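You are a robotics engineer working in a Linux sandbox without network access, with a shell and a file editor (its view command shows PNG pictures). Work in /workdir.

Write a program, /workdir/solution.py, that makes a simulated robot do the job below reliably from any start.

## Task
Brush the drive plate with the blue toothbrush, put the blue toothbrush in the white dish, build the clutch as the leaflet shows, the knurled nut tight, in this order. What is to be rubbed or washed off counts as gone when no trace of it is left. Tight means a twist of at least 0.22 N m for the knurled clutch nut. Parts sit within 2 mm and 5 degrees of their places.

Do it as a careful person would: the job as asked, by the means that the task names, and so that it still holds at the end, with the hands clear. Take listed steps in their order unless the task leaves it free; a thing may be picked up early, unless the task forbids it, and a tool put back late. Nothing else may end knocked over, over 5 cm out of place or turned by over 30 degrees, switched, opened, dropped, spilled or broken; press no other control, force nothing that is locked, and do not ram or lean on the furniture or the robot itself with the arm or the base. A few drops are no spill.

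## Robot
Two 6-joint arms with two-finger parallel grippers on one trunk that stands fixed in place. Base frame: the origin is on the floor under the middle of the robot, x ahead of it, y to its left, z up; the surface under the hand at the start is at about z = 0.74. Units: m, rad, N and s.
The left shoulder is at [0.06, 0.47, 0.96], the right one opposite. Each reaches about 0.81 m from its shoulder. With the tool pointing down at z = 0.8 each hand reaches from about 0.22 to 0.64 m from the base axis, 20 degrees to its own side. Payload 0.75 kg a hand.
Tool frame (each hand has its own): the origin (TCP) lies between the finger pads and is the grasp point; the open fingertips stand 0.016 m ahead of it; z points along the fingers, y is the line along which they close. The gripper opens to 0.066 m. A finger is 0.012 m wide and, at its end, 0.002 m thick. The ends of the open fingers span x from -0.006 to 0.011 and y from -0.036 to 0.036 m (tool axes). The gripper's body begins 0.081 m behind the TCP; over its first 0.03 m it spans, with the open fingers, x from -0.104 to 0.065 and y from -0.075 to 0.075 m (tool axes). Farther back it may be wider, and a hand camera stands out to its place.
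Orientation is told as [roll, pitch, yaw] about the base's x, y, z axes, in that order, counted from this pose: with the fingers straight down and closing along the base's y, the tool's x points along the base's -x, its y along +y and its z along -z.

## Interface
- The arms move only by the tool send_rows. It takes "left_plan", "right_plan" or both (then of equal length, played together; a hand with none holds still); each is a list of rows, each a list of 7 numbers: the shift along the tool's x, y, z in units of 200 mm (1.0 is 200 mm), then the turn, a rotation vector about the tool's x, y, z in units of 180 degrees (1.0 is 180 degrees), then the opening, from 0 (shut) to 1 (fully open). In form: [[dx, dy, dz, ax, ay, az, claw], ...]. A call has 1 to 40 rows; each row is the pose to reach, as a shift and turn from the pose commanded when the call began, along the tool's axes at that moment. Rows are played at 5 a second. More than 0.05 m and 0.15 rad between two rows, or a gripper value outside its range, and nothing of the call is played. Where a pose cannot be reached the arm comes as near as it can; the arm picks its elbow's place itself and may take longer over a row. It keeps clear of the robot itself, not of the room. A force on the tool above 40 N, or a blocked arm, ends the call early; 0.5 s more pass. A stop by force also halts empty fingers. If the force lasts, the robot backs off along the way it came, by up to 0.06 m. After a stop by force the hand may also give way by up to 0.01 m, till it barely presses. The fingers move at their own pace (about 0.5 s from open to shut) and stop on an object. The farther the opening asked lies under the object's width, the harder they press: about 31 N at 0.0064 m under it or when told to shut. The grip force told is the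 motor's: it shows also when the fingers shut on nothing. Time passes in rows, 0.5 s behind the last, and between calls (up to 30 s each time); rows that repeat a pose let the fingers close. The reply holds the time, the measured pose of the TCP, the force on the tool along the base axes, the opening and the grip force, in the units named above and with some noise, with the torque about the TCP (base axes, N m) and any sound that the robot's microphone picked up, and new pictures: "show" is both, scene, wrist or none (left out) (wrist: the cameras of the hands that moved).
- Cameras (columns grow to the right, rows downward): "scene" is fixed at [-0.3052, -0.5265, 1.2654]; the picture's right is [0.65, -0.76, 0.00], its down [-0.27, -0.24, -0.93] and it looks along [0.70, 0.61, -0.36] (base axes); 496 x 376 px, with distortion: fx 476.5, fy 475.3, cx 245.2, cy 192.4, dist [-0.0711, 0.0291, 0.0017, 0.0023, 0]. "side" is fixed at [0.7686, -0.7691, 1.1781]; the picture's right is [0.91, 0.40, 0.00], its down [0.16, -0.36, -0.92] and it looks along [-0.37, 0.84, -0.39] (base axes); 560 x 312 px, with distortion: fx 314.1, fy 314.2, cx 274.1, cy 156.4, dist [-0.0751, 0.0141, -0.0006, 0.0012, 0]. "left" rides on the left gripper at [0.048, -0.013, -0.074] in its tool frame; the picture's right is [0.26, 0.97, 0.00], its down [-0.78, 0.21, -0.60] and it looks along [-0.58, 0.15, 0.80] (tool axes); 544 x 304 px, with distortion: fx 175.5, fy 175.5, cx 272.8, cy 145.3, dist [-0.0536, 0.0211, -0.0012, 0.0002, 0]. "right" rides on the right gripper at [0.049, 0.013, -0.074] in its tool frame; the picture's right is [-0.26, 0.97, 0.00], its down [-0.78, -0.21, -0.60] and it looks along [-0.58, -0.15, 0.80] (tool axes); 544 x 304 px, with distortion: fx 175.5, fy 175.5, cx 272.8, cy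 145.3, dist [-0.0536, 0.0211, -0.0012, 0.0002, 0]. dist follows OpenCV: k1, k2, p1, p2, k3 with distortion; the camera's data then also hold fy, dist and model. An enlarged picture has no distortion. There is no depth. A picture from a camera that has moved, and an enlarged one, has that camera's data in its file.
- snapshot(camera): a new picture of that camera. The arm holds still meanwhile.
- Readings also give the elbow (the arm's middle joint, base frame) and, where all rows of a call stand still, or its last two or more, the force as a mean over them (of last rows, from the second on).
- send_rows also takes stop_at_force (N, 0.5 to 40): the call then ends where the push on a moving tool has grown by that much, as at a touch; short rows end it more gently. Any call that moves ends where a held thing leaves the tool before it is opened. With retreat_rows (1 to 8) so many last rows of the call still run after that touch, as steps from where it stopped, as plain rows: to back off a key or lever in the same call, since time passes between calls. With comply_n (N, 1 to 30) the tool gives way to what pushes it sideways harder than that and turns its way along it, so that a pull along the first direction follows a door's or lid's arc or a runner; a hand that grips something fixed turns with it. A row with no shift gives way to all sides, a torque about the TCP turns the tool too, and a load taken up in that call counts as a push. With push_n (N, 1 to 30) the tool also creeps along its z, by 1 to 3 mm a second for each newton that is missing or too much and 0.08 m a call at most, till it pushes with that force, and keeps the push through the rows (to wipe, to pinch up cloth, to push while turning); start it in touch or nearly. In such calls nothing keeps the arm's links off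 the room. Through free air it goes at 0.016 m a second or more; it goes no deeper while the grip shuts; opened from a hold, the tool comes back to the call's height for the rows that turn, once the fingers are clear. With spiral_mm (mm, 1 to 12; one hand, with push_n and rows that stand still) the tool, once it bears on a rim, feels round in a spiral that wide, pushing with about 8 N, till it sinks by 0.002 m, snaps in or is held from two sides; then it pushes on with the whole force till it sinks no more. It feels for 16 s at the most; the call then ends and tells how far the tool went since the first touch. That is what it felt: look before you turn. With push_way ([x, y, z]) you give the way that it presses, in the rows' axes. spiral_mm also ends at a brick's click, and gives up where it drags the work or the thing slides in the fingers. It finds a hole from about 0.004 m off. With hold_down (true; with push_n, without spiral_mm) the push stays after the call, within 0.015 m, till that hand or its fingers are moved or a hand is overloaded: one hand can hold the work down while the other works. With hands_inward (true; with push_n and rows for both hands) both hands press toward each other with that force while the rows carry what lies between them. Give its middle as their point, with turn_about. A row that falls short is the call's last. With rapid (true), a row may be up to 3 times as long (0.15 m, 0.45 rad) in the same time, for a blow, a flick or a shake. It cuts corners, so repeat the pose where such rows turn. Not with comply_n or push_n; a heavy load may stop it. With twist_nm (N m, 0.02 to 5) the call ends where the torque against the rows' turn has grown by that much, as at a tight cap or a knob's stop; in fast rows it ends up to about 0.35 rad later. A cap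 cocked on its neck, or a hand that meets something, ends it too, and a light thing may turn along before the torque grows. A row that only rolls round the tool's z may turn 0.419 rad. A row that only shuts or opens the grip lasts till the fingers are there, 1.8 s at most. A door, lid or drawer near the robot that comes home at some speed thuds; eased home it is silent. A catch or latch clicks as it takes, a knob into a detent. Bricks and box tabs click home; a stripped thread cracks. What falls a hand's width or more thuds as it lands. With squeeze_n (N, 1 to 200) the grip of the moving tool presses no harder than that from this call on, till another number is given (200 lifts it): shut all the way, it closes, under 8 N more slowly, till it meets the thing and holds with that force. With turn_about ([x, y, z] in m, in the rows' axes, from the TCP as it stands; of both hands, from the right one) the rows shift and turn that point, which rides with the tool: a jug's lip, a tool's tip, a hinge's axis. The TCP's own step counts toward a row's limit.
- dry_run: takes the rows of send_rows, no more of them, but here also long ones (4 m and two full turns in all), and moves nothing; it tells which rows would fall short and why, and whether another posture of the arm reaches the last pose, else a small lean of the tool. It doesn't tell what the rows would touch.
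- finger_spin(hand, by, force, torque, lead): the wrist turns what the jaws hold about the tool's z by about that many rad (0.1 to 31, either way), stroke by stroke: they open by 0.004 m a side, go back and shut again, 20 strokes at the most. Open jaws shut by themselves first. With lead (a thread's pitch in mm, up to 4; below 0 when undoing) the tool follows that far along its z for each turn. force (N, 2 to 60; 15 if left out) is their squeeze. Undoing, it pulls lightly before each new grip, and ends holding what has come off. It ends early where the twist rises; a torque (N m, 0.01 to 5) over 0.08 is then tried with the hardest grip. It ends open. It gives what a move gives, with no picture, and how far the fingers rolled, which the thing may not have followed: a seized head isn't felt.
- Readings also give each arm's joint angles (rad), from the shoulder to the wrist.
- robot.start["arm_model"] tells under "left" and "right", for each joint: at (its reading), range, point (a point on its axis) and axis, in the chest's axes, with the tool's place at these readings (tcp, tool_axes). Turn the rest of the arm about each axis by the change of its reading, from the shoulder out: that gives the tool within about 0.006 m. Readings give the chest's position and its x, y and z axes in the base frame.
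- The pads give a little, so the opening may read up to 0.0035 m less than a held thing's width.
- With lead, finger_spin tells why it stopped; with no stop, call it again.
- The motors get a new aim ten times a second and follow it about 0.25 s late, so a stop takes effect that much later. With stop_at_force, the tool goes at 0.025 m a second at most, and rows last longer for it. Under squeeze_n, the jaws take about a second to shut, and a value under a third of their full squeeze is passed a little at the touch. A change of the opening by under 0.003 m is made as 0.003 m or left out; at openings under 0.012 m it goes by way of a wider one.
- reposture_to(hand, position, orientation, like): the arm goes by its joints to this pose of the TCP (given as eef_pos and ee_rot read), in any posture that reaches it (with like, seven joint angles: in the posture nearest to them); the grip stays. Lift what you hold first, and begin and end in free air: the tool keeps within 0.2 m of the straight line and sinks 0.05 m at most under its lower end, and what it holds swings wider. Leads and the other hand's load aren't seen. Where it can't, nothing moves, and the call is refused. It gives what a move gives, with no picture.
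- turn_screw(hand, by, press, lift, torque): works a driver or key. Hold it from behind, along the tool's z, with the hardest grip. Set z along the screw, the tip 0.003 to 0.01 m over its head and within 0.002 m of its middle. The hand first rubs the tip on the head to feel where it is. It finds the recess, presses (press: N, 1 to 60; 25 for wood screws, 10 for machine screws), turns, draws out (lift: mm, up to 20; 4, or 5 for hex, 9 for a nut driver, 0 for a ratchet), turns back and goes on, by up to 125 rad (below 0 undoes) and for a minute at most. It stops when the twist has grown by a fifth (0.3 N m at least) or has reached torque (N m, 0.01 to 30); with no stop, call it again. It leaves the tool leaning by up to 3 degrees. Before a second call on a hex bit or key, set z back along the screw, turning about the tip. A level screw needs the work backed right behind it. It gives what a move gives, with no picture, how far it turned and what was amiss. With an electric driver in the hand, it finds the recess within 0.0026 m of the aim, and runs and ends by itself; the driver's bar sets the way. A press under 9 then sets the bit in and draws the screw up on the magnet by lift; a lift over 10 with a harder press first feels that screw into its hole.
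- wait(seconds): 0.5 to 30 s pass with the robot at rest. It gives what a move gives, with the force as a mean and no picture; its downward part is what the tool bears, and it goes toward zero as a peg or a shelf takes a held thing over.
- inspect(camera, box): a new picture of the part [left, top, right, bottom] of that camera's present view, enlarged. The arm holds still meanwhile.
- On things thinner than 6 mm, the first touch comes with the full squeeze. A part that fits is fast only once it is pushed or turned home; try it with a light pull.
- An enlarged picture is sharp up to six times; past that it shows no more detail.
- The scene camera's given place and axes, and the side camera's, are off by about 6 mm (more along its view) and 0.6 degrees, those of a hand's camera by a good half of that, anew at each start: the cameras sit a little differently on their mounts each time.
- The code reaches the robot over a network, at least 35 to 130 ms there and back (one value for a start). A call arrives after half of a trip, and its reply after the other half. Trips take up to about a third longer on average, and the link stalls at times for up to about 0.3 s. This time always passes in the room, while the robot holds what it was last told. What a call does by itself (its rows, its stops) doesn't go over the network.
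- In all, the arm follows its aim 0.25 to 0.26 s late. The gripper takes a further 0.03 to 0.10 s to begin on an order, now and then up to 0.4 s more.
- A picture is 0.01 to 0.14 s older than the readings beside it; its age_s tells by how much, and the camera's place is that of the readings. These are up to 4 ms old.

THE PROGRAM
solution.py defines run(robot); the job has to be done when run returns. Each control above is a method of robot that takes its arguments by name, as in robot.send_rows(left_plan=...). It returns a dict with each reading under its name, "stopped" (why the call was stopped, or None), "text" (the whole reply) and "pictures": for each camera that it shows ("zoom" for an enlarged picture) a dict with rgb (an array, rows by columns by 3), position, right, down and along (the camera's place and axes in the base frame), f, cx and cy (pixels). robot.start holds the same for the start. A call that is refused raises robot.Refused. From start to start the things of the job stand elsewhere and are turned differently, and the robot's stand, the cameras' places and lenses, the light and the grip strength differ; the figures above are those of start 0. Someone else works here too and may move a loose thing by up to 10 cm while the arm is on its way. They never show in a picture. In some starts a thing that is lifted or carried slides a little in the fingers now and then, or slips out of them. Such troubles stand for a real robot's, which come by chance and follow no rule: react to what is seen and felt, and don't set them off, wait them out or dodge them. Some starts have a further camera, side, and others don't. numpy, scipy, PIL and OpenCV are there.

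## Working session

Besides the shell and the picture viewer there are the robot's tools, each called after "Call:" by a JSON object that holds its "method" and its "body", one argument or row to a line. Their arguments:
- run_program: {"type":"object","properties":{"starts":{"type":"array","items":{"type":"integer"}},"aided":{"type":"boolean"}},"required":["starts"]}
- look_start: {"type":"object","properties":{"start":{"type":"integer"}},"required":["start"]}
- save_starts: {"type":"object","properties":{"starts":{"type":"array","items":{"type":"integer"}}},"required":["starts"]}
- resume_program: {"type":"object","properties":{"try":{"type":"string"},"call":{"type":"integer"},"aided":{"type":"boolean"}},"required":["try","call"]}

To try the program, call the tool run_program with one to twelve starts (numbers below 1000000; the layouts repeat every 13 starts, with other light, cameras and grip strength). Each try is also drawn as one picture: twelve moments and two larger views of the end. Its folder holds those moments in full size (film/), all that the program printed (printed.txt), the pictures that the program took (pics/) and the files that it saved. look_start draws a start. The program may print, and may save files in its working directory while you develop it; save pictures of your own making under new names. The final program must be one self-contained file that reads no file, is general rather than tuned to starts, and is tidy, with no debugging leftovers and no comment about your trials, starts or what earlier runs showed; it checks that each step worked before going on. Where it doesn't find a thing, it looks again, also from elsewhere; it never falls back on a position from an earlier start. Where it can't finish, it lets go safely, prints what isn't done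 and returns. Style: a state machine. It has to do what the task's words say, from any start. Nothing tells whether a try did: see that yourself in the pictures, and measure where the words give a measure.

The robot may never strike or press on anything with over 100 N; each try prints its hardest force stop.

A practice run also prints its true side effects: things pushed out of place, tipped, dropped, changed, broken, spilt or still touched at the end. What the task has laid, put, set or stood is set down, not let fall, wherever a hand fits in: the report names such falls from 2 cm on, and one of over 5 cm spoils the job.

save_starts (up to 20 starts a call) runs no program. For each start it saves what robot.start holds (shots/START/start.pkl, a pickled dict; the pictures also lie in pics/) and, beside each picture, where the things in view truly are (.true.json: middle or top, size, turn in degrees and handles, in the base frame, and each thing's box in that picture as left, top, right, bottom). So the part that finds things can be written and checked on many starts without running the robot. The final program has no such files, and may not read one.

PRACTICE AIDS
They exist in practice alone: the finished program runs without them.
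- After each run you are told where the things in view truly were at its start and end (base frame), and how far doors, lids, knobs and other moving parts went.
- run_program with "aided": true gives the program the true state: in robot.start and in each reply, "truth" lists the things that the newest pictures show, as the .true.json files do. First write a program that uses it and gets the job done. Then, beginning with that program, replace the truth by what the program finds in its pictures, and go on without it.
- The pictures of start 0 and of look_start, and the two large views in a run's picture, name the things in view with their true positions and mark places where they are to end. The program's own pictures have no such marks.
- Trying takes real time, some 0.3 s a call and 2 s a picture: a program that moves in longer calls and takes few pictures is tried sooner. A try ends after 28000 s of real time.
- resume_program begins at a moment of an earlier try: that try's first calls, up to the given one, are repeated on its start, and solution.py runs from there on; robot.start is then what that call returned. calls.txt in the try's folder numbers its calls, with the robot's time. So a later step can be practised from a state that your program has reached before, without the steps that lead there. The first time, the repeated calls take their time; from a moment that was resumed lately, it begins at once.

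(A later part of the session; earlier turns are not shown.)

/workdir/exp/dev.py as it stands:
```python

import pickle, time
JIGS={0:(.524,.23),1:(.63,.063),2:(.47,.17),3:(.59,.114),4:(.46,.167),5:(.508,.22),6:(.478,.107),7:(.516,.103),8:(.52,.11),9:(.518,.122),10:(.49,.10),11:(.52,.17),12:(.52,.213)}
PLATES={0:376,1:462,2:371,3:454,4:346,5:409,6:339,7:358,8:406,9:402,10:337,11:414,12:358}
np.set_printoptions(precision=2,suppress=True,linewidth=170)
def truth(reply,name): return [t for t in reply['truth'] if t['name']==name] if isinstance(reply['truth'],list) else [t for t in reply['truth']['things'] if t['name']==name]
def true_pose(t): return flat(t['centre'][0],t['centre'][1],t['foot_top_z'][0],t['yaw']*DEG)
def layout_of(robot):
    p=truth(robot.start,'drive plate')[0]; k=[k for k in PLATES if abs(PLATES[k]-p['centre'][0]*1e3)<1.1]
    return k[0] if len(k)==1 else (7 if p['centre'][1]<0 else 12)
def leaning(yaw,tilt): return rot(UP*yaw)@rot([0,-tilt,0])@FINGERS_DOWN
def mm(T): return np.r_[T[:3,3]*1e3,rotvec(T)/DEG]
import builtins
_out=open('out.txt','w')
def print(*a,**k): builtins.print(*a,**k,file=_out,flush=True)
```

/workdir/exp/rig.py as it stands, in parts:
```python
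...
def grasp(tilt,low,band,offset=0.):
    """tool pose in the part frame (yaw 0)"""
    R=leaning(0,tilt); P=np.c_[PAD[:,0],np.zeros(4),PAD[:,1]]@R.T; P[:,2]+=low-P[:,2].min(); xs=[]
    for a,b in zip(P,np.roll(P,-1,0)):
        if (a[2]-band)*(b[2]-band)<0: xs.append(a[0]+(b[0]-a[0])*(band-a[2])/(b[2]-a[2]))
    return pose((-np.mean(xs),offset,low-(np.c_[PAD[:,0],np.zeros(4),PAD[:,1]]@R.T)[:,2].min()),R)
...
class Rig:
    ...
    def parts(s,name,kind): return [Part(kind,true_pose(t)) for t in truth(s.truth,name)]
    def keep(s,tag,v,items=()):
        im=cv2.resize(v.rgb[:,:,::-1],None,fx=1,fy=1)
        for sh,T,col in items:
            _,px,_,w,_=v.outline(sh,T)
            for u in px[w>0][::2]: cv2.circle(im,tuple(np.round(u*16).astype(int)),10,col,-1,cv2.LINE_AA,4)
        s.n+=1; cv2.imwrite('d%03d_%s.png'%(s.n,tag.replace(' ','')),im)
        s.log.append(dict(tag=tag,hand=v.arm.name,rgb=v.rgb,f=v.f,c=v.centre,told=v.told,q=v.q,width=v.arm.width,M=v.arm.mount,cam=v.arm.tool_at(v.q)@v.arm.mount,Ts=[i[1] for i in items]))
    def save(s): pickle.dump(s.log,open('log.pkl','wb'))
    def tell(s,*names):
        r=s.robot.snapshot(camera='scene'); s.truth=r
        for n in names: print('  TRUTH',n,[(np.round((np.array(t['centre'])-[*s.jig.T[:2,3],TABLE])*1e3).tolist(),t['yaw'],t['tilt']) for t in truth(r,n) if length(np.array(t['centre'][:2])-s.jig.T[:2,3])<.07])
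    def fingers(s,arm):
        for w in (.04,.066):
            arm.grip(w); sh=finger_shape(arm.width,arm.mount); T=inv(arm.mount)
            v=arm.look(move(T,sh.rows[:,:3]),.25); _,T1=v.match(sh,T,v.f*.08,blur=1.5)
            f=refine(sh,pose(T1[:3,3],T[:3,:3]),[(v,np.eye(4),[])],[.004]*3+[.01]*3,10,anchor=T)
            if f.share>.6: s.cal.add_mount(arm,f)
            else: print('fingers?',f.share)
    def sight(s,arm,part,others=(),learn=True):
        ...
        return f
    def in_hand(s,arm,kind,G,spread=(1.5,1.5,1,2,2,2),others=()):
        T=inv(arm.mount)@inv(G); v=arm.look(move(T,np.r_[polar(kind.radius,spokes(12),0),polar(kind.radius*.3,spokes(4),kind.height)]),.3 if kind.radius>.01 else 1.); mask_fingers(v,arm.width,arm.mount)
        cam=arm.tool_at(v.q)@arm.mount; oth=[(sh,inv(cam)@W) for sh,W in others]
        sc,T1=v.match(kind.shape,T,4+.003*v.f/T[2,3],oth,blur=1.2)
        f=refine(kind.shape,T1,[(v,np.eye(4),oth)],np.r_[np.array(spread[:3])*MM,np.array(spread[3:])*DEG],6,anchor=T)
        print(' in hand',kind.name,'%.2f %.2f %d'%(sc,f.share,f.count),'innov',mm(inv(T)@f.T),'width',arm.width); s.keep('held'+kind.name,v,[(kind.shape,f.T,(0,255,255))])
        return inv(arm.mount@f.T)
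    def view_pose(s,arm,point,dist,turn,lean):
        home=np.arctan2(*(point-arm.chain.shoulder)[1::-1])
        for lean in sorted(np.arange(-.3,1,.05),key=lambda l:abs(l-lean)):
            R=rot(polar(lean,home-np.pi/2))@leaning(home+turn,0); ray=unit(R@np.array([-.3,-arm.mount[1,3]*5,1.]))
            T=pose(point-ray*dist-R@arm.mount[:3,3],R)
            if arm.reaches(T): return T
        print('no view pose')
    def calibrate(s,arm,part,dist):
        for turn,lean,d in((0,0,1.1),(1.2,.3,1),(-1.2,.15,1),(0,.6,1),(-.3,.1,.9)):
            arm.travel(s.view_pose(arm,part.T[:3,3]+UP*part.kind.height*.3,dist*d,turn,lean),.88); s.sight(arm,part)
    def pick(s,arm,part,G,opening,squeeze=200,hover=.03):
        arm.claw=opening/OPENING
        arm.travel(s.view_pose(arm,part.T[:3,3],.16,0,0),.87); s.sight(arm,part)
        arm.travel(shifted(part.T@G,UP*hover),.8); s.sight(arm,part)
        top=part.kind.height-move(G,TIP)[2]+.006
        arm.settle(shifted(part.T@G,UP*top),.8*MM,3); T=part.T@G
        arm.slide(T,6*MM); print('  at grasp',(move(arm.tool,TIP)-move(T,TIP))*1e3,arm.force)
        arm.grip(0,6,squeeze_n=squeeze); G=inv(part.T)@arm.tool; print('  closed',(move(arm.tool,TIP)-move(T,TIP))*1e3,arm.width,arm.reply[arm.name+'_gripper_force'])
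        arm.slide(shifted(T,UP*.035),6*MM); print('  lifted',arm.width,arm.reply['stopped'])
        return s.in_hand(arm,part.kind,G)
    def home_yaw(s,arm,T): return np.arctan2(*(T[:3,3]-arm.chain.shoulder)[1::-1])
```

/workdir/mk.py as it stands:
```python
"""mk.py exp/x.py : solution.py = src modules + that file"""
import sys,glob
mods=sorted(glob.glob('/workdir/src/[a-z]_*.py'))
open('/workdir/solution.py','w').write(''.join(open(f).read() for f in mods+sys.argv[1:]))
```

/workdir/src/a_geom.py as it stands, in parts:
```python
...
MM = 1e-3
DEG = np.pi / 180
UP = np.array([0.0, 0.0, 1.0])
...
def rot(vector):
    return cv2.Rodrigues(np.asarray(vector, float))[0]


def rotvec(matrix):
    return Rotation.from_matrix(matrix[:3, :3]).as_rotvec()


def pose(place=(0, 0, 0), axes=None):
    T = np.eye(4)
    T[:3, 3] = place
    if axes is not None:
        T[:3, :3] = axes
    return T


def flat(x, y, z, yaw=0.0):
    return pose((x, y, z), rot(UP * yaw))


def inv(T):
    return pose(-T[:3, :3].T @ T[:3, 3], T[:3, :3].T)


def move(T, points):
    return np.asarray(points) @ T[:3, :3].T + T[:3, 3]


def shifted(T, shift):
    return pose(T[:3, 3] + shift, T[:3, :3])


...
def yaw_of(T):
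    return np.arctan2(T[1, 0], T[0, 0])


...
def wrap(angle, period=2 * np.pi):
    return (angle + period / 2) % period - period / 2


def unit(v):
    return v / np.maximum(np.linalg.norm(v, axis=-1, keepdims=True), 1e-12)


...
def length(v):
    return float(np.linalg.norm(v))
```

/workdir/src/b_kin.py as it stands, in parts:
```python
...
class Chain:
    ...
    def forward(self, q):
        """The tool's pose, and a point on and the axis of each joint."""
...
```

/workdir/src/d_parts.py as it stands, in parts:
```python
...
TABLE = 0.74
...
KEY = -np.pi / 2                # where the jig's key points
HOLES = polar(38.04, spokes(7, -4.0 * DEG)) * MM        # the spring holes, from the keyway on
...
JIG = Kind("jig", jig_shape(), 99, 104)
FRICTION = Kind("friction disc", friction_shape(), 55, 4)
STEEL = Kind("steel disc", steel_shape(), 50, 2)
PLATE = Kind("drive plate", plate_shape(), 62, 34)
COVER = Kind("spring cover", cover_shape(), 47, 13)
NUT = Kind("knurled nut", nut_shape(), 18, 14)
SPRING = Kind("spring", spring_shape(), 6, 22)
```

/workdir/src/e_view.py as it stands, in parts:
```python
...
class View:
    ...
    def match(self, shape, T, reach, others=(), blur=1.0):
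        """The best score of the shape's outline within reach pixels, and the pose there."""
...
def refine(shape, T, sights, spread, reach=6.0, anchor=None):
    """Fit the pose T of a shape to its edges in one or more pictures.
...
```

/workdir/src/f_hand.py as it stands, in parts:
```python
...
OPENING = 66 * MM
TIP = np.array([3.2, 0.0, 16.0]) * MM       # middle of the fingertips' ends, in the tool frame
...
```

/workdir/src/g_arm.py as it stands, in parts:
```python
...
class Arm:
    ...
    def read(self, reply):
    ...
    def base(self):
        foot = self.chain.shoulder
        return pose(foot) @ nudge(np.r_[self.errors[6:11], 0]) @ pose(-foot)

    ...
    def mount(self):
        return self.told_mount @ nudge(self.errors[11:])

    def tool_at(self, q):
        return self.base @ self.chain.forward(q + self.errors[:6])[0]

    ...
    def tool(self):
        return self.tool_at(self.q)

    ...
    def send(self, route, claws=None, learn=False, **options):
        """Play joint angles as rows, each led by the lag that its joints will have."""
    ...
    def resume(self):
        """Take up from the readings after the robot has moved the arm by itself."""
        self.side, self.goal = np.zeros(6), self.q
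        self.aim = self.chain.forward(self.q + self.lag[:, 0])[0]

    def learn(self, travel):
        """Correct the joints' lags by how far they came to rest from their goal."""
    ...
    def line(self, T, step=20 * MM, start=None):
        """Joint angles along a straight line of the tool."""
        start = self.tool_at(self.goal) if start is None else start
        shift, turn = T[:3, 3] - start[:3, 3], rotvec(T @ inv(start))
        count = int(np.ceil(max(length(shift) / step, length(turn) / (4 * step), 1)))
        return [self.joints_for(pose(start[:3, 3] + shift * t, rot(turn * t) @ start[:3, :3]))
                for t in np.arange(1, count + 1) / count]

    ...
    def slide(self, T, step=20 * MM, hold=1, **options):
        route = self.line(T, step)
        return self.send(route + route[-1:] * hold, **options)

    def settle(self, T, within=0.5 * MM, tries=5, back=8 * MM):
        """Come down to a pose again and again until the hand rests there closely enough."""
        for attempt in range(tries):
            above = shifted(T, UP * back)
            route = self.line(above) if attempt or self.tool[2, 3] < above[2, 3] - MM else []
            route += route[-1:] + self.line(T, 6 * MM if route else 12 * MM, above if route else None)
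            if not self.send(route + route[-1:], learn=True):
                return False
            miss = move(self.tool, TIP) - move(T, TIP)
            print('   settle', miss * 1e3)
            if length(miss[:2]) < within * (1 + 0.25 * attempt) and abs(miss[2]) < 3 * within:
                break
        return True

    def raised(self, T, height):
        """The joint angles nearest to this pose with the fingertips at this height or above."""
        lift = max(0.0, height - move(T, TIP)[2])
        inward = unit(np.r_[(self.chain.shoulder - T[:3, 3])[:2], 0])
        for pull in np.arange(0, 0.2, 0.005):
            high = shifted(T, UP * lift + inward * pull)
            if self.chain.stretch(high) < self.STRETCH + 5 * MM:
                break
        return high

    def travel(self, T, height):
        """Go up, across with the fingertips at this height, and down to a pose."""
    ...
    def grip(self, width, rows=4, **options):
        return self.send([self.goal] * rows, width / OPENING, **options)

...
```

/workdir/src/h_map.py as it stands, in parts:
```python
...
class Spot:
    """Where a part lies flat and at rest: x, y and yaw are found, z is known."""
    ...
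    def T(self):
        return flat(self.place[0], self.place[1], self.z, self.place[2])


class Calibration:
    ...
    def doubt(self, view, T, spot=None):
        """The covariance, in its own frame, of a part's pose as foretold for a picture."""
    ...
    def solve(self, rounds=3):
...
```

View /workdir/v/a.png

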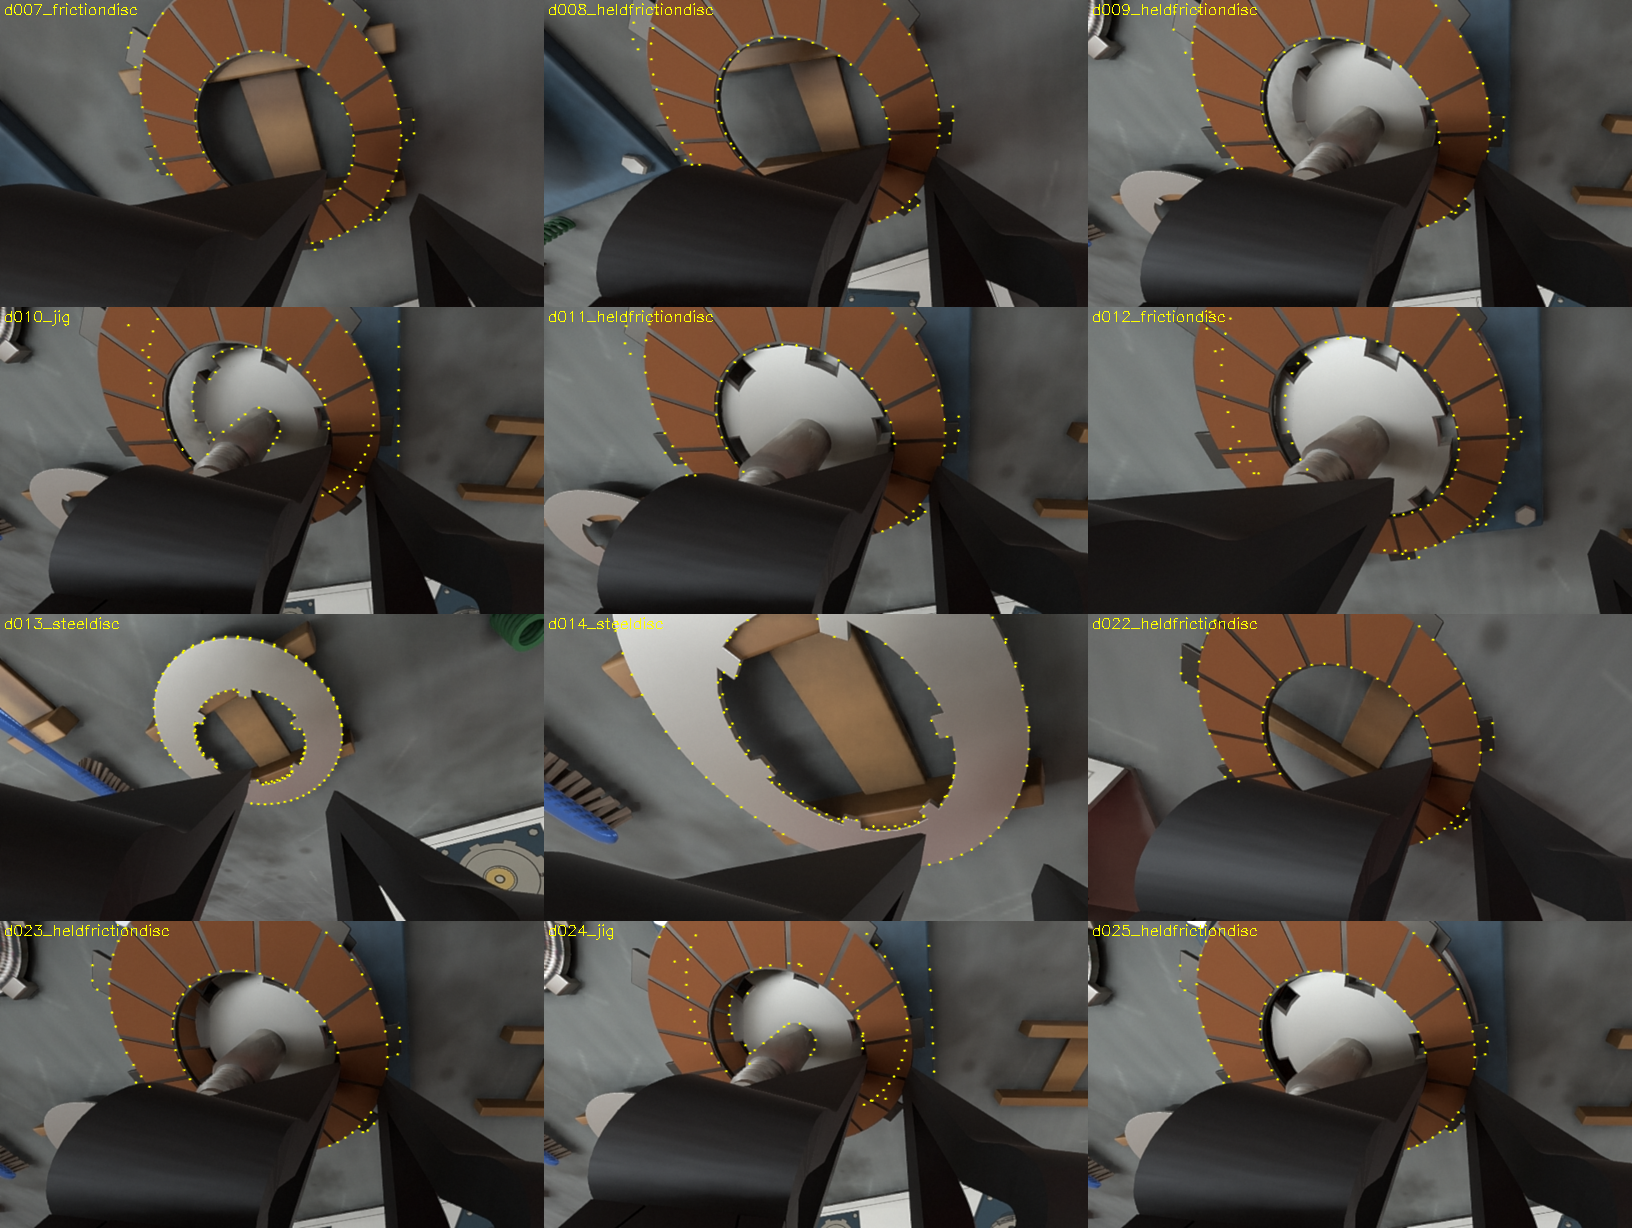

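```bash
cd /workdir && python3 - <<'E'
s=open('src/g_arm.py').read()
a=s.index("    def settle("); b=s.index("    def raised(")
s=s[:a]+'''    def correction(self, T, point):
        """The turns of the shoulder and of the wrist's joints that bring a point of the hand to its
        place in the pose T, how far the wrist's part shifts it, and its rise per shoulder angle."""
        told, points, axes = self.chain.forward(self.q + self.errors[:6])
        jacobian = np.c_[np.cross(axes, move(told, point) - points), axes[:, 2] * 30 * MM].T
        miss = np.r_[move(T, point) - move(self.tool, point), rotvec(T @ inv(self.tool))[2] * 30 * MM]
        change = np.zeros(6)
        change[[1, 3, 4, 5]] = np.linalg.solve(jacobian[:, [1, 3, 4, 5]], miss)
        return change, length(jacobian[:, 3:] @ change[3:]), jacobian[2, 1]

    def hover(self, T, point, above, within=0.3 * MM, tries=7):
        """Stop this far above a pose, so that the shoulder alone can sink the rest of the way.
        The big joints stick, so the wrist takes up what they miss by."""
        for attempt in range(tries):
            change, miss, rise = self.correction(T, point)
            height = -change[1] * rise
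            print('   hover', np.array([miss, height]) * 1e3, change / DEG)
            if miss > 4 * MM or height < 0.3 * above or height > above + 12 * MM:
                route = self.line(shifted(T, UP * (above + 12 * MM))) if height < above + 8 * MM else []
                route += self.line(shifted(T, UP * (above + 4 * MM)), 8 * MM,
                                   self.tool_at(route[-1]) if route else None)
                moved = self.send(route + route[-1:], learn=True)
            elif miss < within * (1 + 0.15 * attempt) and height < above + 1.5 * MM:
                return True
            else:
                change[1] = -max(0.0, height - above - 0.5 * MM) / rise
                moved = self.send([self.goal + change] * 2)
            if not moved:
                return False
        return miss < 1.5 * MM

    def sink(self, T, point, beyond=0.0, rows=2):
        """Go down by the shoulder alone to the height of a pose, or to aim beyond it."""
        change, _, rise = self.correction(T, point)
        change = np.eye(6)[1] * (change[1] - beyond / rise)
        route = [self.goal + change * t for t in np.arange(1, rows + 1) / rows]
        return self.send(route + route[-1:])

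    def ease(self):
        """Take the strain off the shoulder, which would else creep on or keep pressing."""
        self.side[1] = 0.0
        self.goal = self.goal.copy()
        self.goal[1] = self.q[1]

'''+s[b:]
s=s.replace('''        self.aim = self.chain.forward(self.q + self.lag[:, 0])[0]
''','''        self.aim = self.chain.forward(self.q + self.lag[:, 0])[0]
        self.lag_doubt[:, 0, 0] += self.PLAY ** 2
''')
open('src/g_arm.py','w').write(s)

s=open('exp/rig.py').read()
a=s.index("    def pick("); b=s.index("    def home_yaw(")
s=s[:a]+'''    def pick(s,arm,part,G,opening,squeeze=200,hover=.03):
        arm.claw=opening/OPENING
        arm.travel(s.view_pose(arm,part.T[:3,3],.16 if part.kind.radius>.03 else .13,0,0),.87); s.sight(arm,part)
        arm.travel(shifted(part.T@G,UP*hover),.8); s.sight(arm,part)
        top=part.kind.height-move(G,TIP)[2]+.005; T=part.T@G
        arm.hover(shifted(T,UP*top),TIP,.002,1*MM); arm.slide(shifted(T,UP*.003),6*MM) if top>.008 else 0
        arm.hover(T,TIP,.002,.4*MM,3); arm.sink(T,TIP); print('  at grasp',(move(arm.tool,TIP)-move(T,TIP))*1e3,arm.force)
        arm.ease(); arm.grip(0,6,squeeze_n=squeeze); G=inv(part.T)@arm.tool; print('  closed',(move(arm.tool,TIP)-move(T,TIP))*1e3,arm.width,arm.reply[arm.name+'_gripper_force'])
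        arm.slide(shifted(T,UP*.035),6*MM); print('  lifted',arm.width,arm.reply['stopped'])
        return s.in_hand(arm,part.kind,G,(2,2,.5,.5,.5,4),yaws=range(-12,13,3) if part.kind.shape.period else (0,))
'''+s[b:]
s=s.replace("spread=(1.5,1.5,1,2,2,2),others=()):","spread=(1.5,1.5,1,2,2,2),others=(),yaws=(0,)):")
s=s.replace("sc,T1=v.match(kind.shape,T,4+.003*v.f/T[2,3],oth,blur=1.2)","sc,T1=max((v.match(kind.shape,T@flat(0,0,0,y*DEG),2+.002*spread[0]*v.f/T[2,3],oth,blur=1.2) for y in yaws),key=lambda t:t[0])")
s=s.replace("        return inv(arm.mount@f.T)","        s.last=v\n        return inv(arm.mount@f.T)")
s=s.replace("def tell(s,*names):","def tell(s,*names):\n        c=np.array(JIGS[s.lay])").replace("[*s.jig.T[:2,3],TABLE]","[*c,TABLE]")
open('exp/rig.py','w').write(s)
s=open('exp/dev.py').read()
s=s.replace("0:(.524,.23)","0:(.52,.22)").replace("7:(.516,.103)","7:(.52,.12)").replace("10:(.49,.10)","10:(.47,.12)").replace("4:(.46,.167)","4:(.47,.17)").replace("6:(.478,.107)","6:(.47,.12)").replace("5:(.508,.22)","5:(.52,.22)").replace("12:(.52,.213)","12:(.52,.22)").replace("8:(.52,.11),9:(.518,.122)","8:(.52,.12),9:(.52,.12)").replace("1:(.63,.063)","1:(.62,.07)").replace("3:(.59,.114)","3:(.57,.12)")
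open('exp/dev.py','w').write(s)
E
cat > exp/e4.py <<'E'


def run(robot):
    g=Rig(robot); L,R=g.L,g.R
    try: body(g,L,R)
    finally: g.save()
O=np.zeros(3)
def touch(g,arm,x,y,tilt=0):
    arm.grip(.02); G=grasp(tilt,0,.002); T=flat(x,y,TABLE,g.home_yaw(arm,flat(x,y,0)))@G
    arm.travel(shifted(T,UP*.015),.87); out=[]; arm.hover(T,TIP,.005,1e-3)
    for d in(.002,.002):
        arm.sink(T,TIP,d); out.append('%.1f(F %.1f)'%((move(arm.tool,TIP)-move(T,TIP))[2]*1e3,arm.force[2]))
    print('touch',tilt,'q4',arm.q[4],out); arm.slide(shifted(T,UP*.03))
def aligned(g,arm,k,G,base,shape,others=()):
    """one picture: the held part and the thing it goes on"""
    G=g.in_hand(arm,k,G,(.5,.5,.3,.4,.4,1),[(shape,base.T)]+list(others)); v=g.last
    cam=arm.tool_at(v.q)@arm.mount; T=inv(cam)@base.T; P=g.cal.doubt(v,base.T,base.spot)+np.diag([.3*MM,.3*MM,0,0,0,.3*DEG])**2
    f=refine(shape,T,[(v,np.eye(4),[(k.shape,inv(arm.mount)@inv(G))]+[(a,inv(cam)@b) for a,b in others])],P,4)
    print('  target %.2f %d'%(f.share,f.count),mm(inv(T)@f.T)); g.keep('target',v,[(shape,f.T,(0,255,255)),(k.shape,inv(arm.mount)@inv(G),(255,0,255))])
    W=cam@f.T
    return G,flat(*W[:3,3],yaw_of(W))
def disc(g,arm,part,level,low,tilt=0,dip=3):
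    k=part.kind; mid=(40.1 if k is FRICTION else 40.2)*MM; print('==',k.name,'tilt',tilt)
    yaw=g.home_yaw(arm,part.T)-yaw_of(part.T); first=np.pi/8 if k is FRICTION else np.pi/6
    yaw=yaw-wrap(yaw+np.pi/2-first,k.shape.period)
    G=flat(0,0,0,yaw)@grasp(tilt,low,max(low,0)/2+k.height/2,mid)
    G=g.pick(arm,part,G,.032); yaw=np.arctan2(-G[0,1],G[1,1])
    want=g.home_yaw(arm,g.jig.T)-yaw; a=want-wrap(want-KEY,k.shape.period)
    def goal(J,z):
        side=unit(np.r_[move(G,TIP)[:2],0]); p=side*.03
        return J@flat(0,0,z,a)@pose(p,rot(np.cross(side,UP)*dip*DEG))@pose(-p)@G
    arm.travel(goal(g.jig.T,.07),.865); G,J=aligned(g,arm,k,G,g.jig,JIG.shape,g.stack); c=inv(G)[:3,3]; top=.0555+.06*dip*DEG
    arm.hover(goal(J,top),c,.003); G,J=aligned(g,arm,k,G,g.jig,JIG.shape,g.stack); c=inv(G)[:3,3]
    arm.hover(goal(J,top-.001),c,.0025,.2*MM)
    def say(t): print('  '+t,mm(inv(J@flat(0,0,0,a))@arm.tool@inv(G)),arm.force)
    say('hover'); arm.sink(goal(J,.054),c,.001,4); say('down'); g.tell(k.name)
    arm.ease(); arm.grip(arm.width+.006); say('open'); g.tell(k.name); arm.slide(goal(J,.085),4*MM); g.tell(k.name)
    part.T=flat(*g.jig.T[:2,3],TABLE+level,a); part.spot=Spot(part.T); arm.grip(.066); g.sight(arm,part,[(JIG.shape,g.jig.T)],False); g.stack=[(k.shape,part.T)]
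def plate(g,arm,part):
    print('== plate'); k=PLATE
    want=g.home_yaw(arm,g.jig.T)-KEY; yaw=want-wrap(want-(g.home_yaw(arm,part.T)-yaw_of(part.T)))/2
    G=g.pick(arm,part,flat(0,0,0,yaw)@grasp(0,.018,.028),.045)
    def goal(J,z): return J@flat(0,0,z,KEY)@G
    J=g.jig.T; arm.travel(goal(J,.12),.88); G,J=aligned(g,arm,k,G,g.jig,JIG.shape,g.stack); c=inv(G)[:3,3]
    def say(t): print('  '+t,mm(inv(J@flat(0,0,0,KEY))@arm.tool@inv(G)),arm.force)
    arm.hover(goal(J,.103),c,.003,.6*MM); arm.slide(goal(J,.095),4*MM); say('stud'); arm.hover(goal(J,.089),c,.003); say('hover'); arm.sink(goal(J,.087),c); say('shaft')
    for z in(.08,.07,.064,.058): arm.slide(goal(J,z),3*MM); say('down %g'%z)
    arm.sink(goal(J,.055),c,.002); say('seat'); g.tell(k.name); arm.ease(); arm.grip(.045); arm.slide(shifted(arm.tool,UP*.05),8*MM); g.tell(k.name)
    part.T=flat(*g.jig.T[:2,3],TABLE+.056,KEY); part.spot=Spot(part.T); arm.grip(.066); g.sight(arm,part,[(JIG.shape,g.jig.T)])
def spring(g,arm,part,P,i):
    print('== spring',i); k=SPRING
    yaw=(g.home_yaw(arm,part.T))-yaw_of(part.T); G=g.pick(arm,part,flat(0,0,0,yaw)@grasp(0,.011,.017),.028,15 if i%2 else 200)
    a=g.home_yaw(arm,P.T)-yaw
    def goal(J,z): return flat(*move(J,HOLES[i]+UP*z),a)@G
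    arm.travel(goal(P.T,.02),.865); G,J=aligned(g,arm,k,G,P,PLATE.shape,[(JIG.shape,g.jig.T)]); c=inv(G)[:3,3]
    def say(t): print('  '+t,mm(inv(goal(J,0)@inv(G))@arm.tool@inv(G)),arm.force)
    arm.hover(goal(J,.006),c,.003); G,J=aligned(g,arm,k,G,P,PLATE.shape,[(JIG.shape,g.jig.T)]); c=inv(G)[:3,3]
    arm.hover(goal(J,.006),c,.002,.2*MM); say('hover'); arm.sink(goal(J,.004),c,0,3); say('enter')
    arm.slide(shifted(arm.tool_at(arm.goal),-UP*.006),2*MM); say('down'); g.tell(k.name)
    arm.ease(); arm.grip(.02); arm.slide(shifted(arm.tool,UP*.04),6*MM); g.tell(k.name)
def cover(g,arm,part,P):
    print('== cover'); k=COVER; yaw=g.home_yaw(arm,part.T)-yaw_of(part.T); G=g.pick(arm,part,flat(0,0,0,yaw)@grasp(0,.0045,.009),.06); a=g.home_yaw(arm,P.T)-yaw
    def goal(J,z): return flat(*move(J,UP*z),a)@G
    J=g.jig.T; arm.travel(goal(J,.112),.875); G,J=aligned(g,arm,k,G,g.jig,JIG.shape,[(PLATE.shape,P.T)]); c=inv(G)[:3,3]
    def say(t): print('  '+t,mm(inv(goal(J,0)@inv(G))@arm.tool@inv(G)),arm.force)
    arm.hover(goal(J,.090),c,.003); say('hover'); arm.sink(goal(J,.088),c); say('enter')
    for z in(.082,.076): arm.slide(goal(J,z),3*MM); say('down')
    g.tell(k.name); arm.ease(); arm.grip(.055); arm.slide(shifted(arm.tool,UP*.04),6*MM); g.tell(k.name)
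def nut(g,arm,part):
    print('== nut'); k=NUT; yaw=g.home_yaw(arm,part.T)-yaw_of(part.T); G=g.pick(arm,part,flat(0,0,0,yaw)@grasp(0,.003,.009),.052); a=g.home_yaw(arm,g.jig.T)-yaw
    def goal(J,z): return flat(*move(J,UP*z),a)@G
    J=g.jig.T; arm.travel(goal(J,.12),.875); G,J=aligned(g,arm,k,G,g.jig,JIG.shape); c=inv(G)[:3,3]
    def say(t): print('  '+t,mm(inv(goal(J,0)@inv(G))@arm.tool@inv(G)),arm.force,arm.torque)
    arm.hover(goal(J,.103),c,.003); say('hover'); arm.sink(goal(J,.101),c); say('enter'); arm.sink(goal(J,.099),c); say('down'); g.tell('knurled clutch nut')
    for n in range(4):
        r=g.robot.finger_spin(hand='left',by=12,force=15,torque=.3,lead=1.25); print(r['text']); arm.read(r); arm.resume(); say('spun'); g.tell('knurled clutch nut','spring cover')
        if r['stopped']: break
    arm.claw=.8; arm.grip(.05); arm.slide(shifted(arm.tool,UP*.04),6*MM); print('after spin',(arm.goal-arm.q)/DEG)
def body(g,L,R):
    R.travel(pose((.33,-.42,.9),leaning(.3,0)),.95); g.stack=[]
    L.travel(pose((.38,.42,.9),leaning(0,0)),.9); g.fingers(L); g.calibrate(L,g.jig,.23)
    F=g.parts('friction disc',FRICTION); S=g.parts('steel disc',STEEL)[0]; P=g.parts('drive plate',PLATE)[0]; SP=g.parts('clutch spring',SPRING); C=g.parts('spring cover',COVER)[0]; N=g.parts('knurled clutch nut',NUT)[0]
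    d=g.jig.T[:3,3]-[*JIGS[g.lay],TABLE]; print('gauge',d*1e3)
    for p in F+SP+[S,P,C,N]: p.T=shifted(p.T,d); p.spot=Spot(p.T)
    disc(g,L,F[0],.046,.0005)
    for t in(0,.45,-.3): touch(g,L,.56 if t>0 else .47,.66 if t>0 else .6,t) if g.lay==2 else 0
    disc(g,L,S,.05,-.0015,.45 if g.lay==2 else .3)
    disc(g,L,F[1],.052,.0005,dip=2)
    plate(g,L,P)
    for i,p in enumerate(SP[:7]):
        if length(p.T[:2,3]-L.chain.shoulder[:2])<.6: spring(g,L,p,P,i)
    cover(g,L,C,P); nut(g,L,N)
    L.travel(g.view_pose(L,g.jig.T[:3,3]+UP*.07,.16,0,.3),.89); g.sight(L,g.jig,learn=False)
E
python3 mk.py exp/dev.py exp/rig.py exp/e4.py; python3 -c "import solution"
```

```text
(no output)
```

Call:
{"method": "run_program", "body": {
  "starts": [2],
  "aided": true
}}

```text
start 2: the program ran to its end; ended at 988 s after 492 calls; force stops 1, the hardest at 44 N; side effects: none; picture: runs/015_start2/film.png
truly, at the start (base frame, m): blue toothbrush middle [0.462, -0.114, 0.755], turned -8.0 degrees; drive plate middle [0.371, 0.003, 0.757], turned -89.0 degrees; brush dish top [0.495, -0.28, 0.744], turned -87.0 degrees; friction disc middle [0.539, 0.347, 0.756], turned -101.0 degrees; steel disc middle [0.545, -0.008, 0.755], turned -91.0 degrees; friction disc middle [0.556, 0.535, 0.756], turned -97.0 degrees; clutch spring middle [0.316, 0.533, 0.751], turned 36.0 degrees; clutch spring middle [0.382, 0.44, 0.751], turned 0.0 degrees; clutch spring middle [0.549, 0.113, 0.751], turned -105.0 degrees; clutch spring middle [0.286, 0.372, 0.751], turned -103.0 degrees; clutch spring middle [0.434, 0.36, 0.751], turned 1.0 degrees; clutch spring middle [0.38, 0.307, 0.751], turned -161.0 degrees; clutch spring middle [0.359, 0.647, 0.751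], turned -68.0 degrees; spring cover middle [0.283, 0.278, 0.746], turned -120.0 degrees; knurled clutch nut middle [0.275, 0.129, 0.747], turned 34.0 degrees; brush rest middle [0.441, -0.111, 0.748], turned -8.0 degrees
truly, at the end (base frame, m): blue toothbrush middle [0.462, -0.114, 0.755], turned -8.0 degrees; drive plate middle [0.312, 0.015, 0.757], turned -91.0 degrees; brush dish top [0.495, -0.28, 0.744], turned -87.0 degrees; friction disc middle [0.47, 0.171, 0.788], turned -90.0 degrees; steel disc middle [0.468, 0.171, 0.796], turned -105.0 degrees; friction disc middle [0.464, 0.172, 0.799], turned -154.0 degrees; clutch spring middle [0.448, 0.167, 0.802], turned 6.0 degrees; clutch spring middle [0.482, 0.186, 0.801], turned -127.0 degrees; clutch spring middle [0.549, 0.113, 0.751], turned -105.0 degrees; clutch spring middle [0.461, 0.196, 0.802], turned -88.0 degrees; clutch spring middle [0.436, 0.27, 0.746], turned -70.0 degrees; clutch spring middle [0.453, 0.184, 0.801], turned 80.0 degrees; clutch spring middle [0.262, 0.238, 0.746], turned -47.0 degrees; spring cover middle [0.47, 0.164, 0.812], turned -89.0 degrees; knurled clutch nut middle [0.47, 0.17, 0.838], turned -12.0 degrees; wooden rest middle [0.539, 0.348, 0.747], turned -101.0 degrees
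```

```bash
cd /workdir; head -150 runs/015_start2/out.txt | cut -c1-170
```

```text
 sight jig 0.40 0.93 333 innov [ 9.45  4.34 -0.9   1.55 -2.56  0.55]
 sight jig 0.39 0.85 294 innov [-0.65  0.32  0.95 -0.36  0.53 -0.  ]
 sight jig 0.48 0.79 277 innov [-1.3  -0.2  -1.48 -0.29  0.23 -0.12]
 sight jig 0.33 0.75 247 innov [-1.72 -0.47 -0.97 -0.06  0.37 -0.35]
 sight jig 0.44 0.88 290 innov [ 0.27 -0.31  0.28 -0.04 -0.14 -0.02]
gauge [-7.53 -6.73  0.19]
== friction disc tilt 0
 sight friction disc 0.37 0.97 221 innov [ 0.54  3.54  1.36 -0.26 -0.72 -0.4 ]
 sight friction disc 0.49 0.92 162 innov [ 0.2  -0.11  0.81  0.79  0.19  0.27]
   hover [ 7.84 21.64] [ 0.    2.45  0.   -0.49 -2.04  0.58]
   hover [2.77 5.02] [ 0.    0.57  0.   -0.42 -0.64  0.53]
   hover [0.71 2.93] [ 0.    0.33  0.   -0.07  0.17 -0.44]
   hover [1.07 2.07] [ 0.    0.23  0.   -0.23 -0.2   0.3 ]
   hover [0.88 0.39] [ 0.    0.04  0.   -0.14 -0.2  -0.08]
   hover [1.96 2.72] [ 0.    0.31  0.   -0.33 -0.44  0.16]
  at grasp [ 0.28 -0.03  1.18] [ 2.8 -0.2  0.2]
  closed [-0.18  0.61  1.38] 0.0171 32.6
  lifted 0.0171 None
 in hand friction disc 0.33 0.95 133 innov [-1.97 -2.14  0.03  0.5   0.08 -4.63] width 0.0171
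 in hand friction disc 0.51 0.96 133 innov [-0.01 -0.02  0.15 -0.15  0.06  0.12] width 0.0171
  target 0.81 59 [ 0.94 -0.78 -0.09 -0.03 -0.18  0.16]
   hover [ 5.26 14.57] [ 0.    1.65  0.    0.52 -1.36 -0.57]
   hover [3.   6.99] [ 0.    0.79  0.    0.48 -0.61  0.04]
   hover [0.7 2. ] [ 0.    0.23  0.   -0.09 -0.18 -0.01]
   hover [1.3  0.79] [ 0.    0.09  0.   -0.25  0.24  0.03]
   hover [2.58 4.08] [ 0.    0.46  0.    0.13 -0.63  0.14]
   hover [2.42 4.09] [ 0.    0.46  0.   -0.05 -0.62  0.11]
   hover [1.1  4.28] [ 0.    0.48  0.   -0.3   0.07  0.07]
 in hand friction disc 0.50 0.95 132 innov [ 0.05  0.07  0.03 -0.12  0.14  0.04] width 0.0171
  target 0.75 54 [ 0.23 -0.35  0.61 -0.01 -0.04 -0.01]
   hover [2.42 4.41] [ 0.    0.5   0.   -0.04  0.57 -0.37]
   hover [0.49 3.45] [0.   0.39 0.   0.12 0.09 0.06]
   hover [0.53 3.25] [0.   0.37 0.   0.12 0.11 0.05]
   hover [0.41 3.16] [0.   0.36 0.   0.1  0.09 0.07]
   hover [0.51 2.96] [ 0.    0.33  0.    0.09  0.04 -0.32]
   hover [1.43 2.59] [ 0.    0.29  0.   -0.4  -0.02  0.42]
   hover [0.58 2.68] [ 0.    0.3   0.   -0.13 -0.13 -0.15]
  hover [-0.1   0.53 58.6   0.86  3.12 -0.12] [-1.3  0.5  1.3]
  down [ 0.09 -0.05 53.53  0.64  3.2  -0.  ] [-3.   1.   0.6]
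  TRUTH friction disc [([-1.0, 1.0, 56.0], -90.0, 3)]
  open [-1.68 -0.51 53.05  0.61  3.63 -0.35] [ 2.9 -1.  -0.8]
  TRUTH friction disc [([0.0, 1.0, 48.0], -90.0, 0)]
  TRUTH friction disc [([0.0, 1.0, 48.0], -90.0, 0)]
 sight friction disc 0.48 0.91 139 innov [ 0.31  0.75  0.11  0.02 -0.02 -0.31]
   hover [ 8.25 12.87] [ 0.    1.72  0.   -1.46 -1.92  1.36]
   hover [5.34 8.93] [ 0.    1.19  0.   -0.04 -1.42 -0.04]
   hover [4.87 7.62] [ 0.    1.02  0.   -0.01 -1.29 -0.06]
   hover [5.2  9.14] [ 0.    1.22  0.   -0.26 -1.37 -0.06]
   hover [5.76 8.32] [ 0.    1.11  0.   -0.08 -1.53 -0.01]
   hover [5.09 9.03] [ 0.    1.21  0.    0.42 -1.32 -0.13]
   hover [4.   7.96] [ 0.    1.06  0.    0.21 -1.05 -0.22]
touch 0 q4 0.7559036679726413 ['1.0(F 3.8)', '0.9(F 7.6)']
   hover [ 7.94 16.92] [ 0.    1.8   0.   -1.02 -2.08  0.87]
   hover [ 6.18 10.44] [ 0.    1.11  0.   -1.05 -1.6   0.89]
   hover [4.36 9.85] [ 0.    1.05  0.   -0.22 -1.16 -0.07]
   hover [3.25 9.78] [ 0.    1.04  0.   -0.71 -0.83  0.84]
   hover [2.28 6.18] [ 0.    0.66  0.    0.07 -0.6  -0.2 ]
   hover [2.88 5.78] [ 0.    0.61  0.   -0.04  0.76 -0.08]
   hover [0.33 5.27] [ 0.    0.56  0.   -0.11 -0.08  0.21]
touch 0.45 q4 0.30741446839310366 ['1.3(F 4.9)', '1.1(F 8.7)']
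   hover [ 8.23 11.83] [ 0.    1.59  0.    1.41 -1.74 -1.5 ]
   hover [5.63 8.06] [ 0.    1.08  0.    0.07 -1.49  0.34]
   hover [2.84 8.57] [ 0.    1.14  0.   -0.14 -0.74  0.38]
   hover [1.03 4.71] [ 0.    0.63  0.   -0.07 -0.27  0.03]
touch -0.3 q4 1.2023294942940563 ['1.3(F 5.8)', '1.2(F 8.9)']
== steel disc tilt 0.45
 sight steel disc 0.59 0.94 273 innov [ 1.49 -2.4  -1.48 -0.35 -0.1  -0.78]
 sight steel disc 0.59 0.95 213 innov [ 0.13 -0.07 -0.07  0.01  0.03 -0.05]
   hover [ 7.57 27.22] [ 0.    2.31  0.   -0.05 -2.01  0.03]
   hover [2.47 8.77] [ 0.    0.75  0.   -0.03 -0.66 -0.02]
   hover [ 1.59 -0.81] [ 0.   -0.07  0.    0.55 -0.05 -0.35]
   hover [ 2.98 -3.09] [ 0.   -0.26  0.    0.44 -0.72 -0.21]
   hover [2.39 1.98] [ 0.    0.17  0.    0.49 -0.51 -0.34]
   hover [1.7  3.56] [ 0.    0.3   0.   -0.28  0.4   0.29]
   hover [1.33 2.31] [ 0.    0.2   0.   -0.21 -0.31  0.38]
   hover [3.61 9.59] [ 0.    0.82  0.   -0.27 -0.94  0.47]
   hover [0.58 8.59] [ 0.    0.73  0.   -0.13  0.11 -0.17]
   hover [0.36 5.61] [ 0.    0.48  0.   -0.08  0.07  0.17]
  at grasp [ 0.29 -0.45  2.49] [-1.8  1.6  5.1]
  closed [1.85 2.69 3.17] 0.0168 33.2
  lifted 0.0168 None
 in hand steel disc 0.22 0.39 66 innov [-5.1  -1.94  0.22 -0.84  0.62 -2.07] width 0.0168
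 in hand steel disc 0.25 0.56 89 innov [-1.04 -0.66  0.03  0.15 -0.54 -0.06] width 0.0166
  target 0.80 74 [-0.22  0.07  0.62 -0.    0.02 -0.03]
   hover [ 9.24 20.41] [ 0.    2.33  0.   -1.3  -2.31  1.66]
   hover [3.57 8.64] [ 0.    0.98  0.   -1.16 -0.79  1.22]
   hover [1.91 3.32] [ 0.    0.37  0.    0.77  0.41 -0.72]
   hover [0.8  2.26] [ 0.    0.26  0.    0.52 -0.   -0.57]
   hover [0.52 2.06] [ 0.    0.23  0.   -0.23  0.14  0.44]
   hover [1.22 1.47] [ 0.    0.17  0.   -0.8  -0.03  0.24]
   hover [0.99 1.44] [ 0.    0.16  0.   -0.65  0.01  0.59]
 in hand steel disc 0.35 0.77 123 innov [-0.16 -0.64 -0.11  0.72 -0.07 -0.17] width 0.0166
  target 0.85 68 [-0.54  0.1   0.81 -0.03  0.05 -0.08]
   hover [0.68 2.14] [ 0.    0.24  0.   -0.04 -0.07  0.54]
   hover [0.13 2.05] [ 0.    0.23  0.    0.07 -0.01 -0.19]
  hover [ 0.3   0.67 58.14  2.66  2.66  0.13] [-2.6  1.6  0.8]
  down [ 0.33  0.67 53.4   2.42  2.58  0.21] [-3.   2.5  1.5]
  TRUTH steel disc [([-1.0, 1.0, 57.0], -100.0, 1)]
  open [-0.96  1.92 53.43  2.8   2.92  0.35] [ 0.9 -0.4  0. ]
  TRUTH steel disc [([-1.0, 1.0, 56.0], -100.0, 0)]
  TRUTH steel disc [([-1.0, 1.0, 56.0], -100.0, 0)]
 sight steel disc 0.35 0.46 52 innov [ 0.43  2.63  1.3   0.16 -0.23 -0.03]
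== friction disc tilt 0
 sight friction disc 0.29 0.98 215 innov [ 2.24  6.27  0.35  0.14 -0.65 -0.85]
 sight friction disc 0.49 0.91 159 innov [ 0.27  0.1   0.41 -0.33  0.37  0.28]
   hover [ 7.58 20.21] [ 0.    2.35  0.   -0.04 -2.01  0.05]
   hover [2.71 5.52] [ 0.    0.64  0.   -0.04 -0.72 -0.12]
   hover [1.03 0.65] [ 0.    0.08  0.   -0.18 -0.23  0.22]
   hover [3.68 0.52] [ 0.    0.06  0.   -0.27 -0.95  0.25]
   hover [4.7  2.44] [ 0.    0.29  0.   -0.39 -1.2   0.19]
   hover [2.12 4.33] [ 0.    0.5   0.   -0.47 -0.41  0.13]
  at grasp [-0.3  -0.91  0.83] [-1.3 -0.2  2.3]
  closed [-0.5  -0.7   0.63] 0.0178 33.4
  lifted 0.0176 None
 in hand friction disc 0.41 0.96 128 innov [-0.13  0.65 -0.29  0.22  0.41  1.92] width 0.0176
 in hand friction disc 0.51 0.89 118 innov [-0.08  0.09 -0.04  0.15  0.07  0.23] width 0.0176
  target 0.76 61 [-0.05 -0.83  0.17 -0.03 -0.06  0.04]
   hover [ 5.73 18.66] [ 0.    2.11  0.    1.45 -0.69 -0.65]
   hover [ 1.3  11.05] [ 0.    1.24  0.    0.32  0.19 -0.06]
   hover [1.39 1.46] [ 0.    0.17  0.   -0.18 -0.32  0.14]
   hover [1.19 1.21] [ 0.    0.14  0.   -0.24 -0.21  0.15]
   hover [0.42 1.16] [ 0.    0.13  0.   -0.11 -0.01  0.19]
 in hand friction disc 0.48 0.89 118 innov [ 0.09  0.02  0.21  0.21 -0.1   0.16] width 0.0176
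  target 0.69 50 [ 0.11 -0.88  0.54 -0.01 -0.05 -0.22]
   hover [0.78 1.98] [ 0.    0.22  0.   -0.16 -0.19 -0.19]
   hover [0.51 1.48] [ 0.    0.17  0.   -0.11  0.1   0.16]
   hover [0.56 1.19] [ 0.    0.13  0.   -0.1   0.1  -0.08]
   hover [2.02 1.2 ] [ 0.    0.14  0.    0.13 -0.54 -0.19]
   hover [0.35 1.19] [ 0.    0.14  0.   -0.01 -0.03  0.29]
   hover [1.28 0.54] [ 0.    0.06  0.   -0.08  0.36  0.23]
   hover [4.48 1.44] [ 0.    0.17  0.   -0.14 -1.14  0.24]
  hover [ 0.75 -1.27 58.53 -0.99  1.64 -0.02] [ 2.8 -2.1  0.1]
  down [ 0.61 -2.29 57.47 -1.3   1.64  0.08] [-0.5  0.3  0.3]
  TRUTH friction disc [([0.0, 1.0, 48.0], -90.0, 0), ([-2.0, 1.0, 60.0], -135.0, 1)]
  open [ 0.48 -2.62 57.54 -1.43  1.65  0.07] [-0.6  0.8 -0.6]
  TRUTH friction disc [([0.0, 1.0, 48.0], -90.0, 0), ([-2.0, 2.0, 59.0], -135.0, 0)]
  TRUTH friction disc [([0.0, 1.0, 48.0], -90.0, 0), ([-2.0, 2.0, 59.0], -135.0, 0)]
 sight friction disc 0.30 0.50 90 innov [-0.21 -0.42  1.56  0.17  0.09  0.28]
== plate
 sight drive plate 0.15 0.17 38 innov [ -5.99 -48.13  -5.65  -0.08   0.78  -4.68]
 sight drive plate 0.11 0.10 21 innov [ 10.36 -42.6   -4.7   -0.62  -0.55  -3.68]
   hover [4.04 8.19] [ 0.    0.84  0.    0.74 -0.81 -0.38]
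   hover [3.03 6.52] [ 0.    0.67  0.    0.05 -0.8  -0.18]
   hover [ 1.7  -0.71] [ 0.   -0.07  0.   -0.1  -0.44  0.03]
   hover [ 1.55 -1.8 ] [ 0.   -0.18  0.   -0.06 -0.41  0.01]
   hover [2.75 1.38] [ 0.    0.14  0.   -0.19 -0.71 -0.16]
   hover [0.53 1.48] [ 0.    0.15  0.   -0.15 -0.01  0.14]
   hover [0.85 9.6 ] [ 0.    0.97  0.   -0.21 -0.11  0.12]
   hover [ 1.24 -1.57] [ 0.   -0.16  0.   -0.24 -0.24  0.21]
   hover [2.95 6.19] [ 0.    0.63  0.   -0.25 -0.75  0.26]
```

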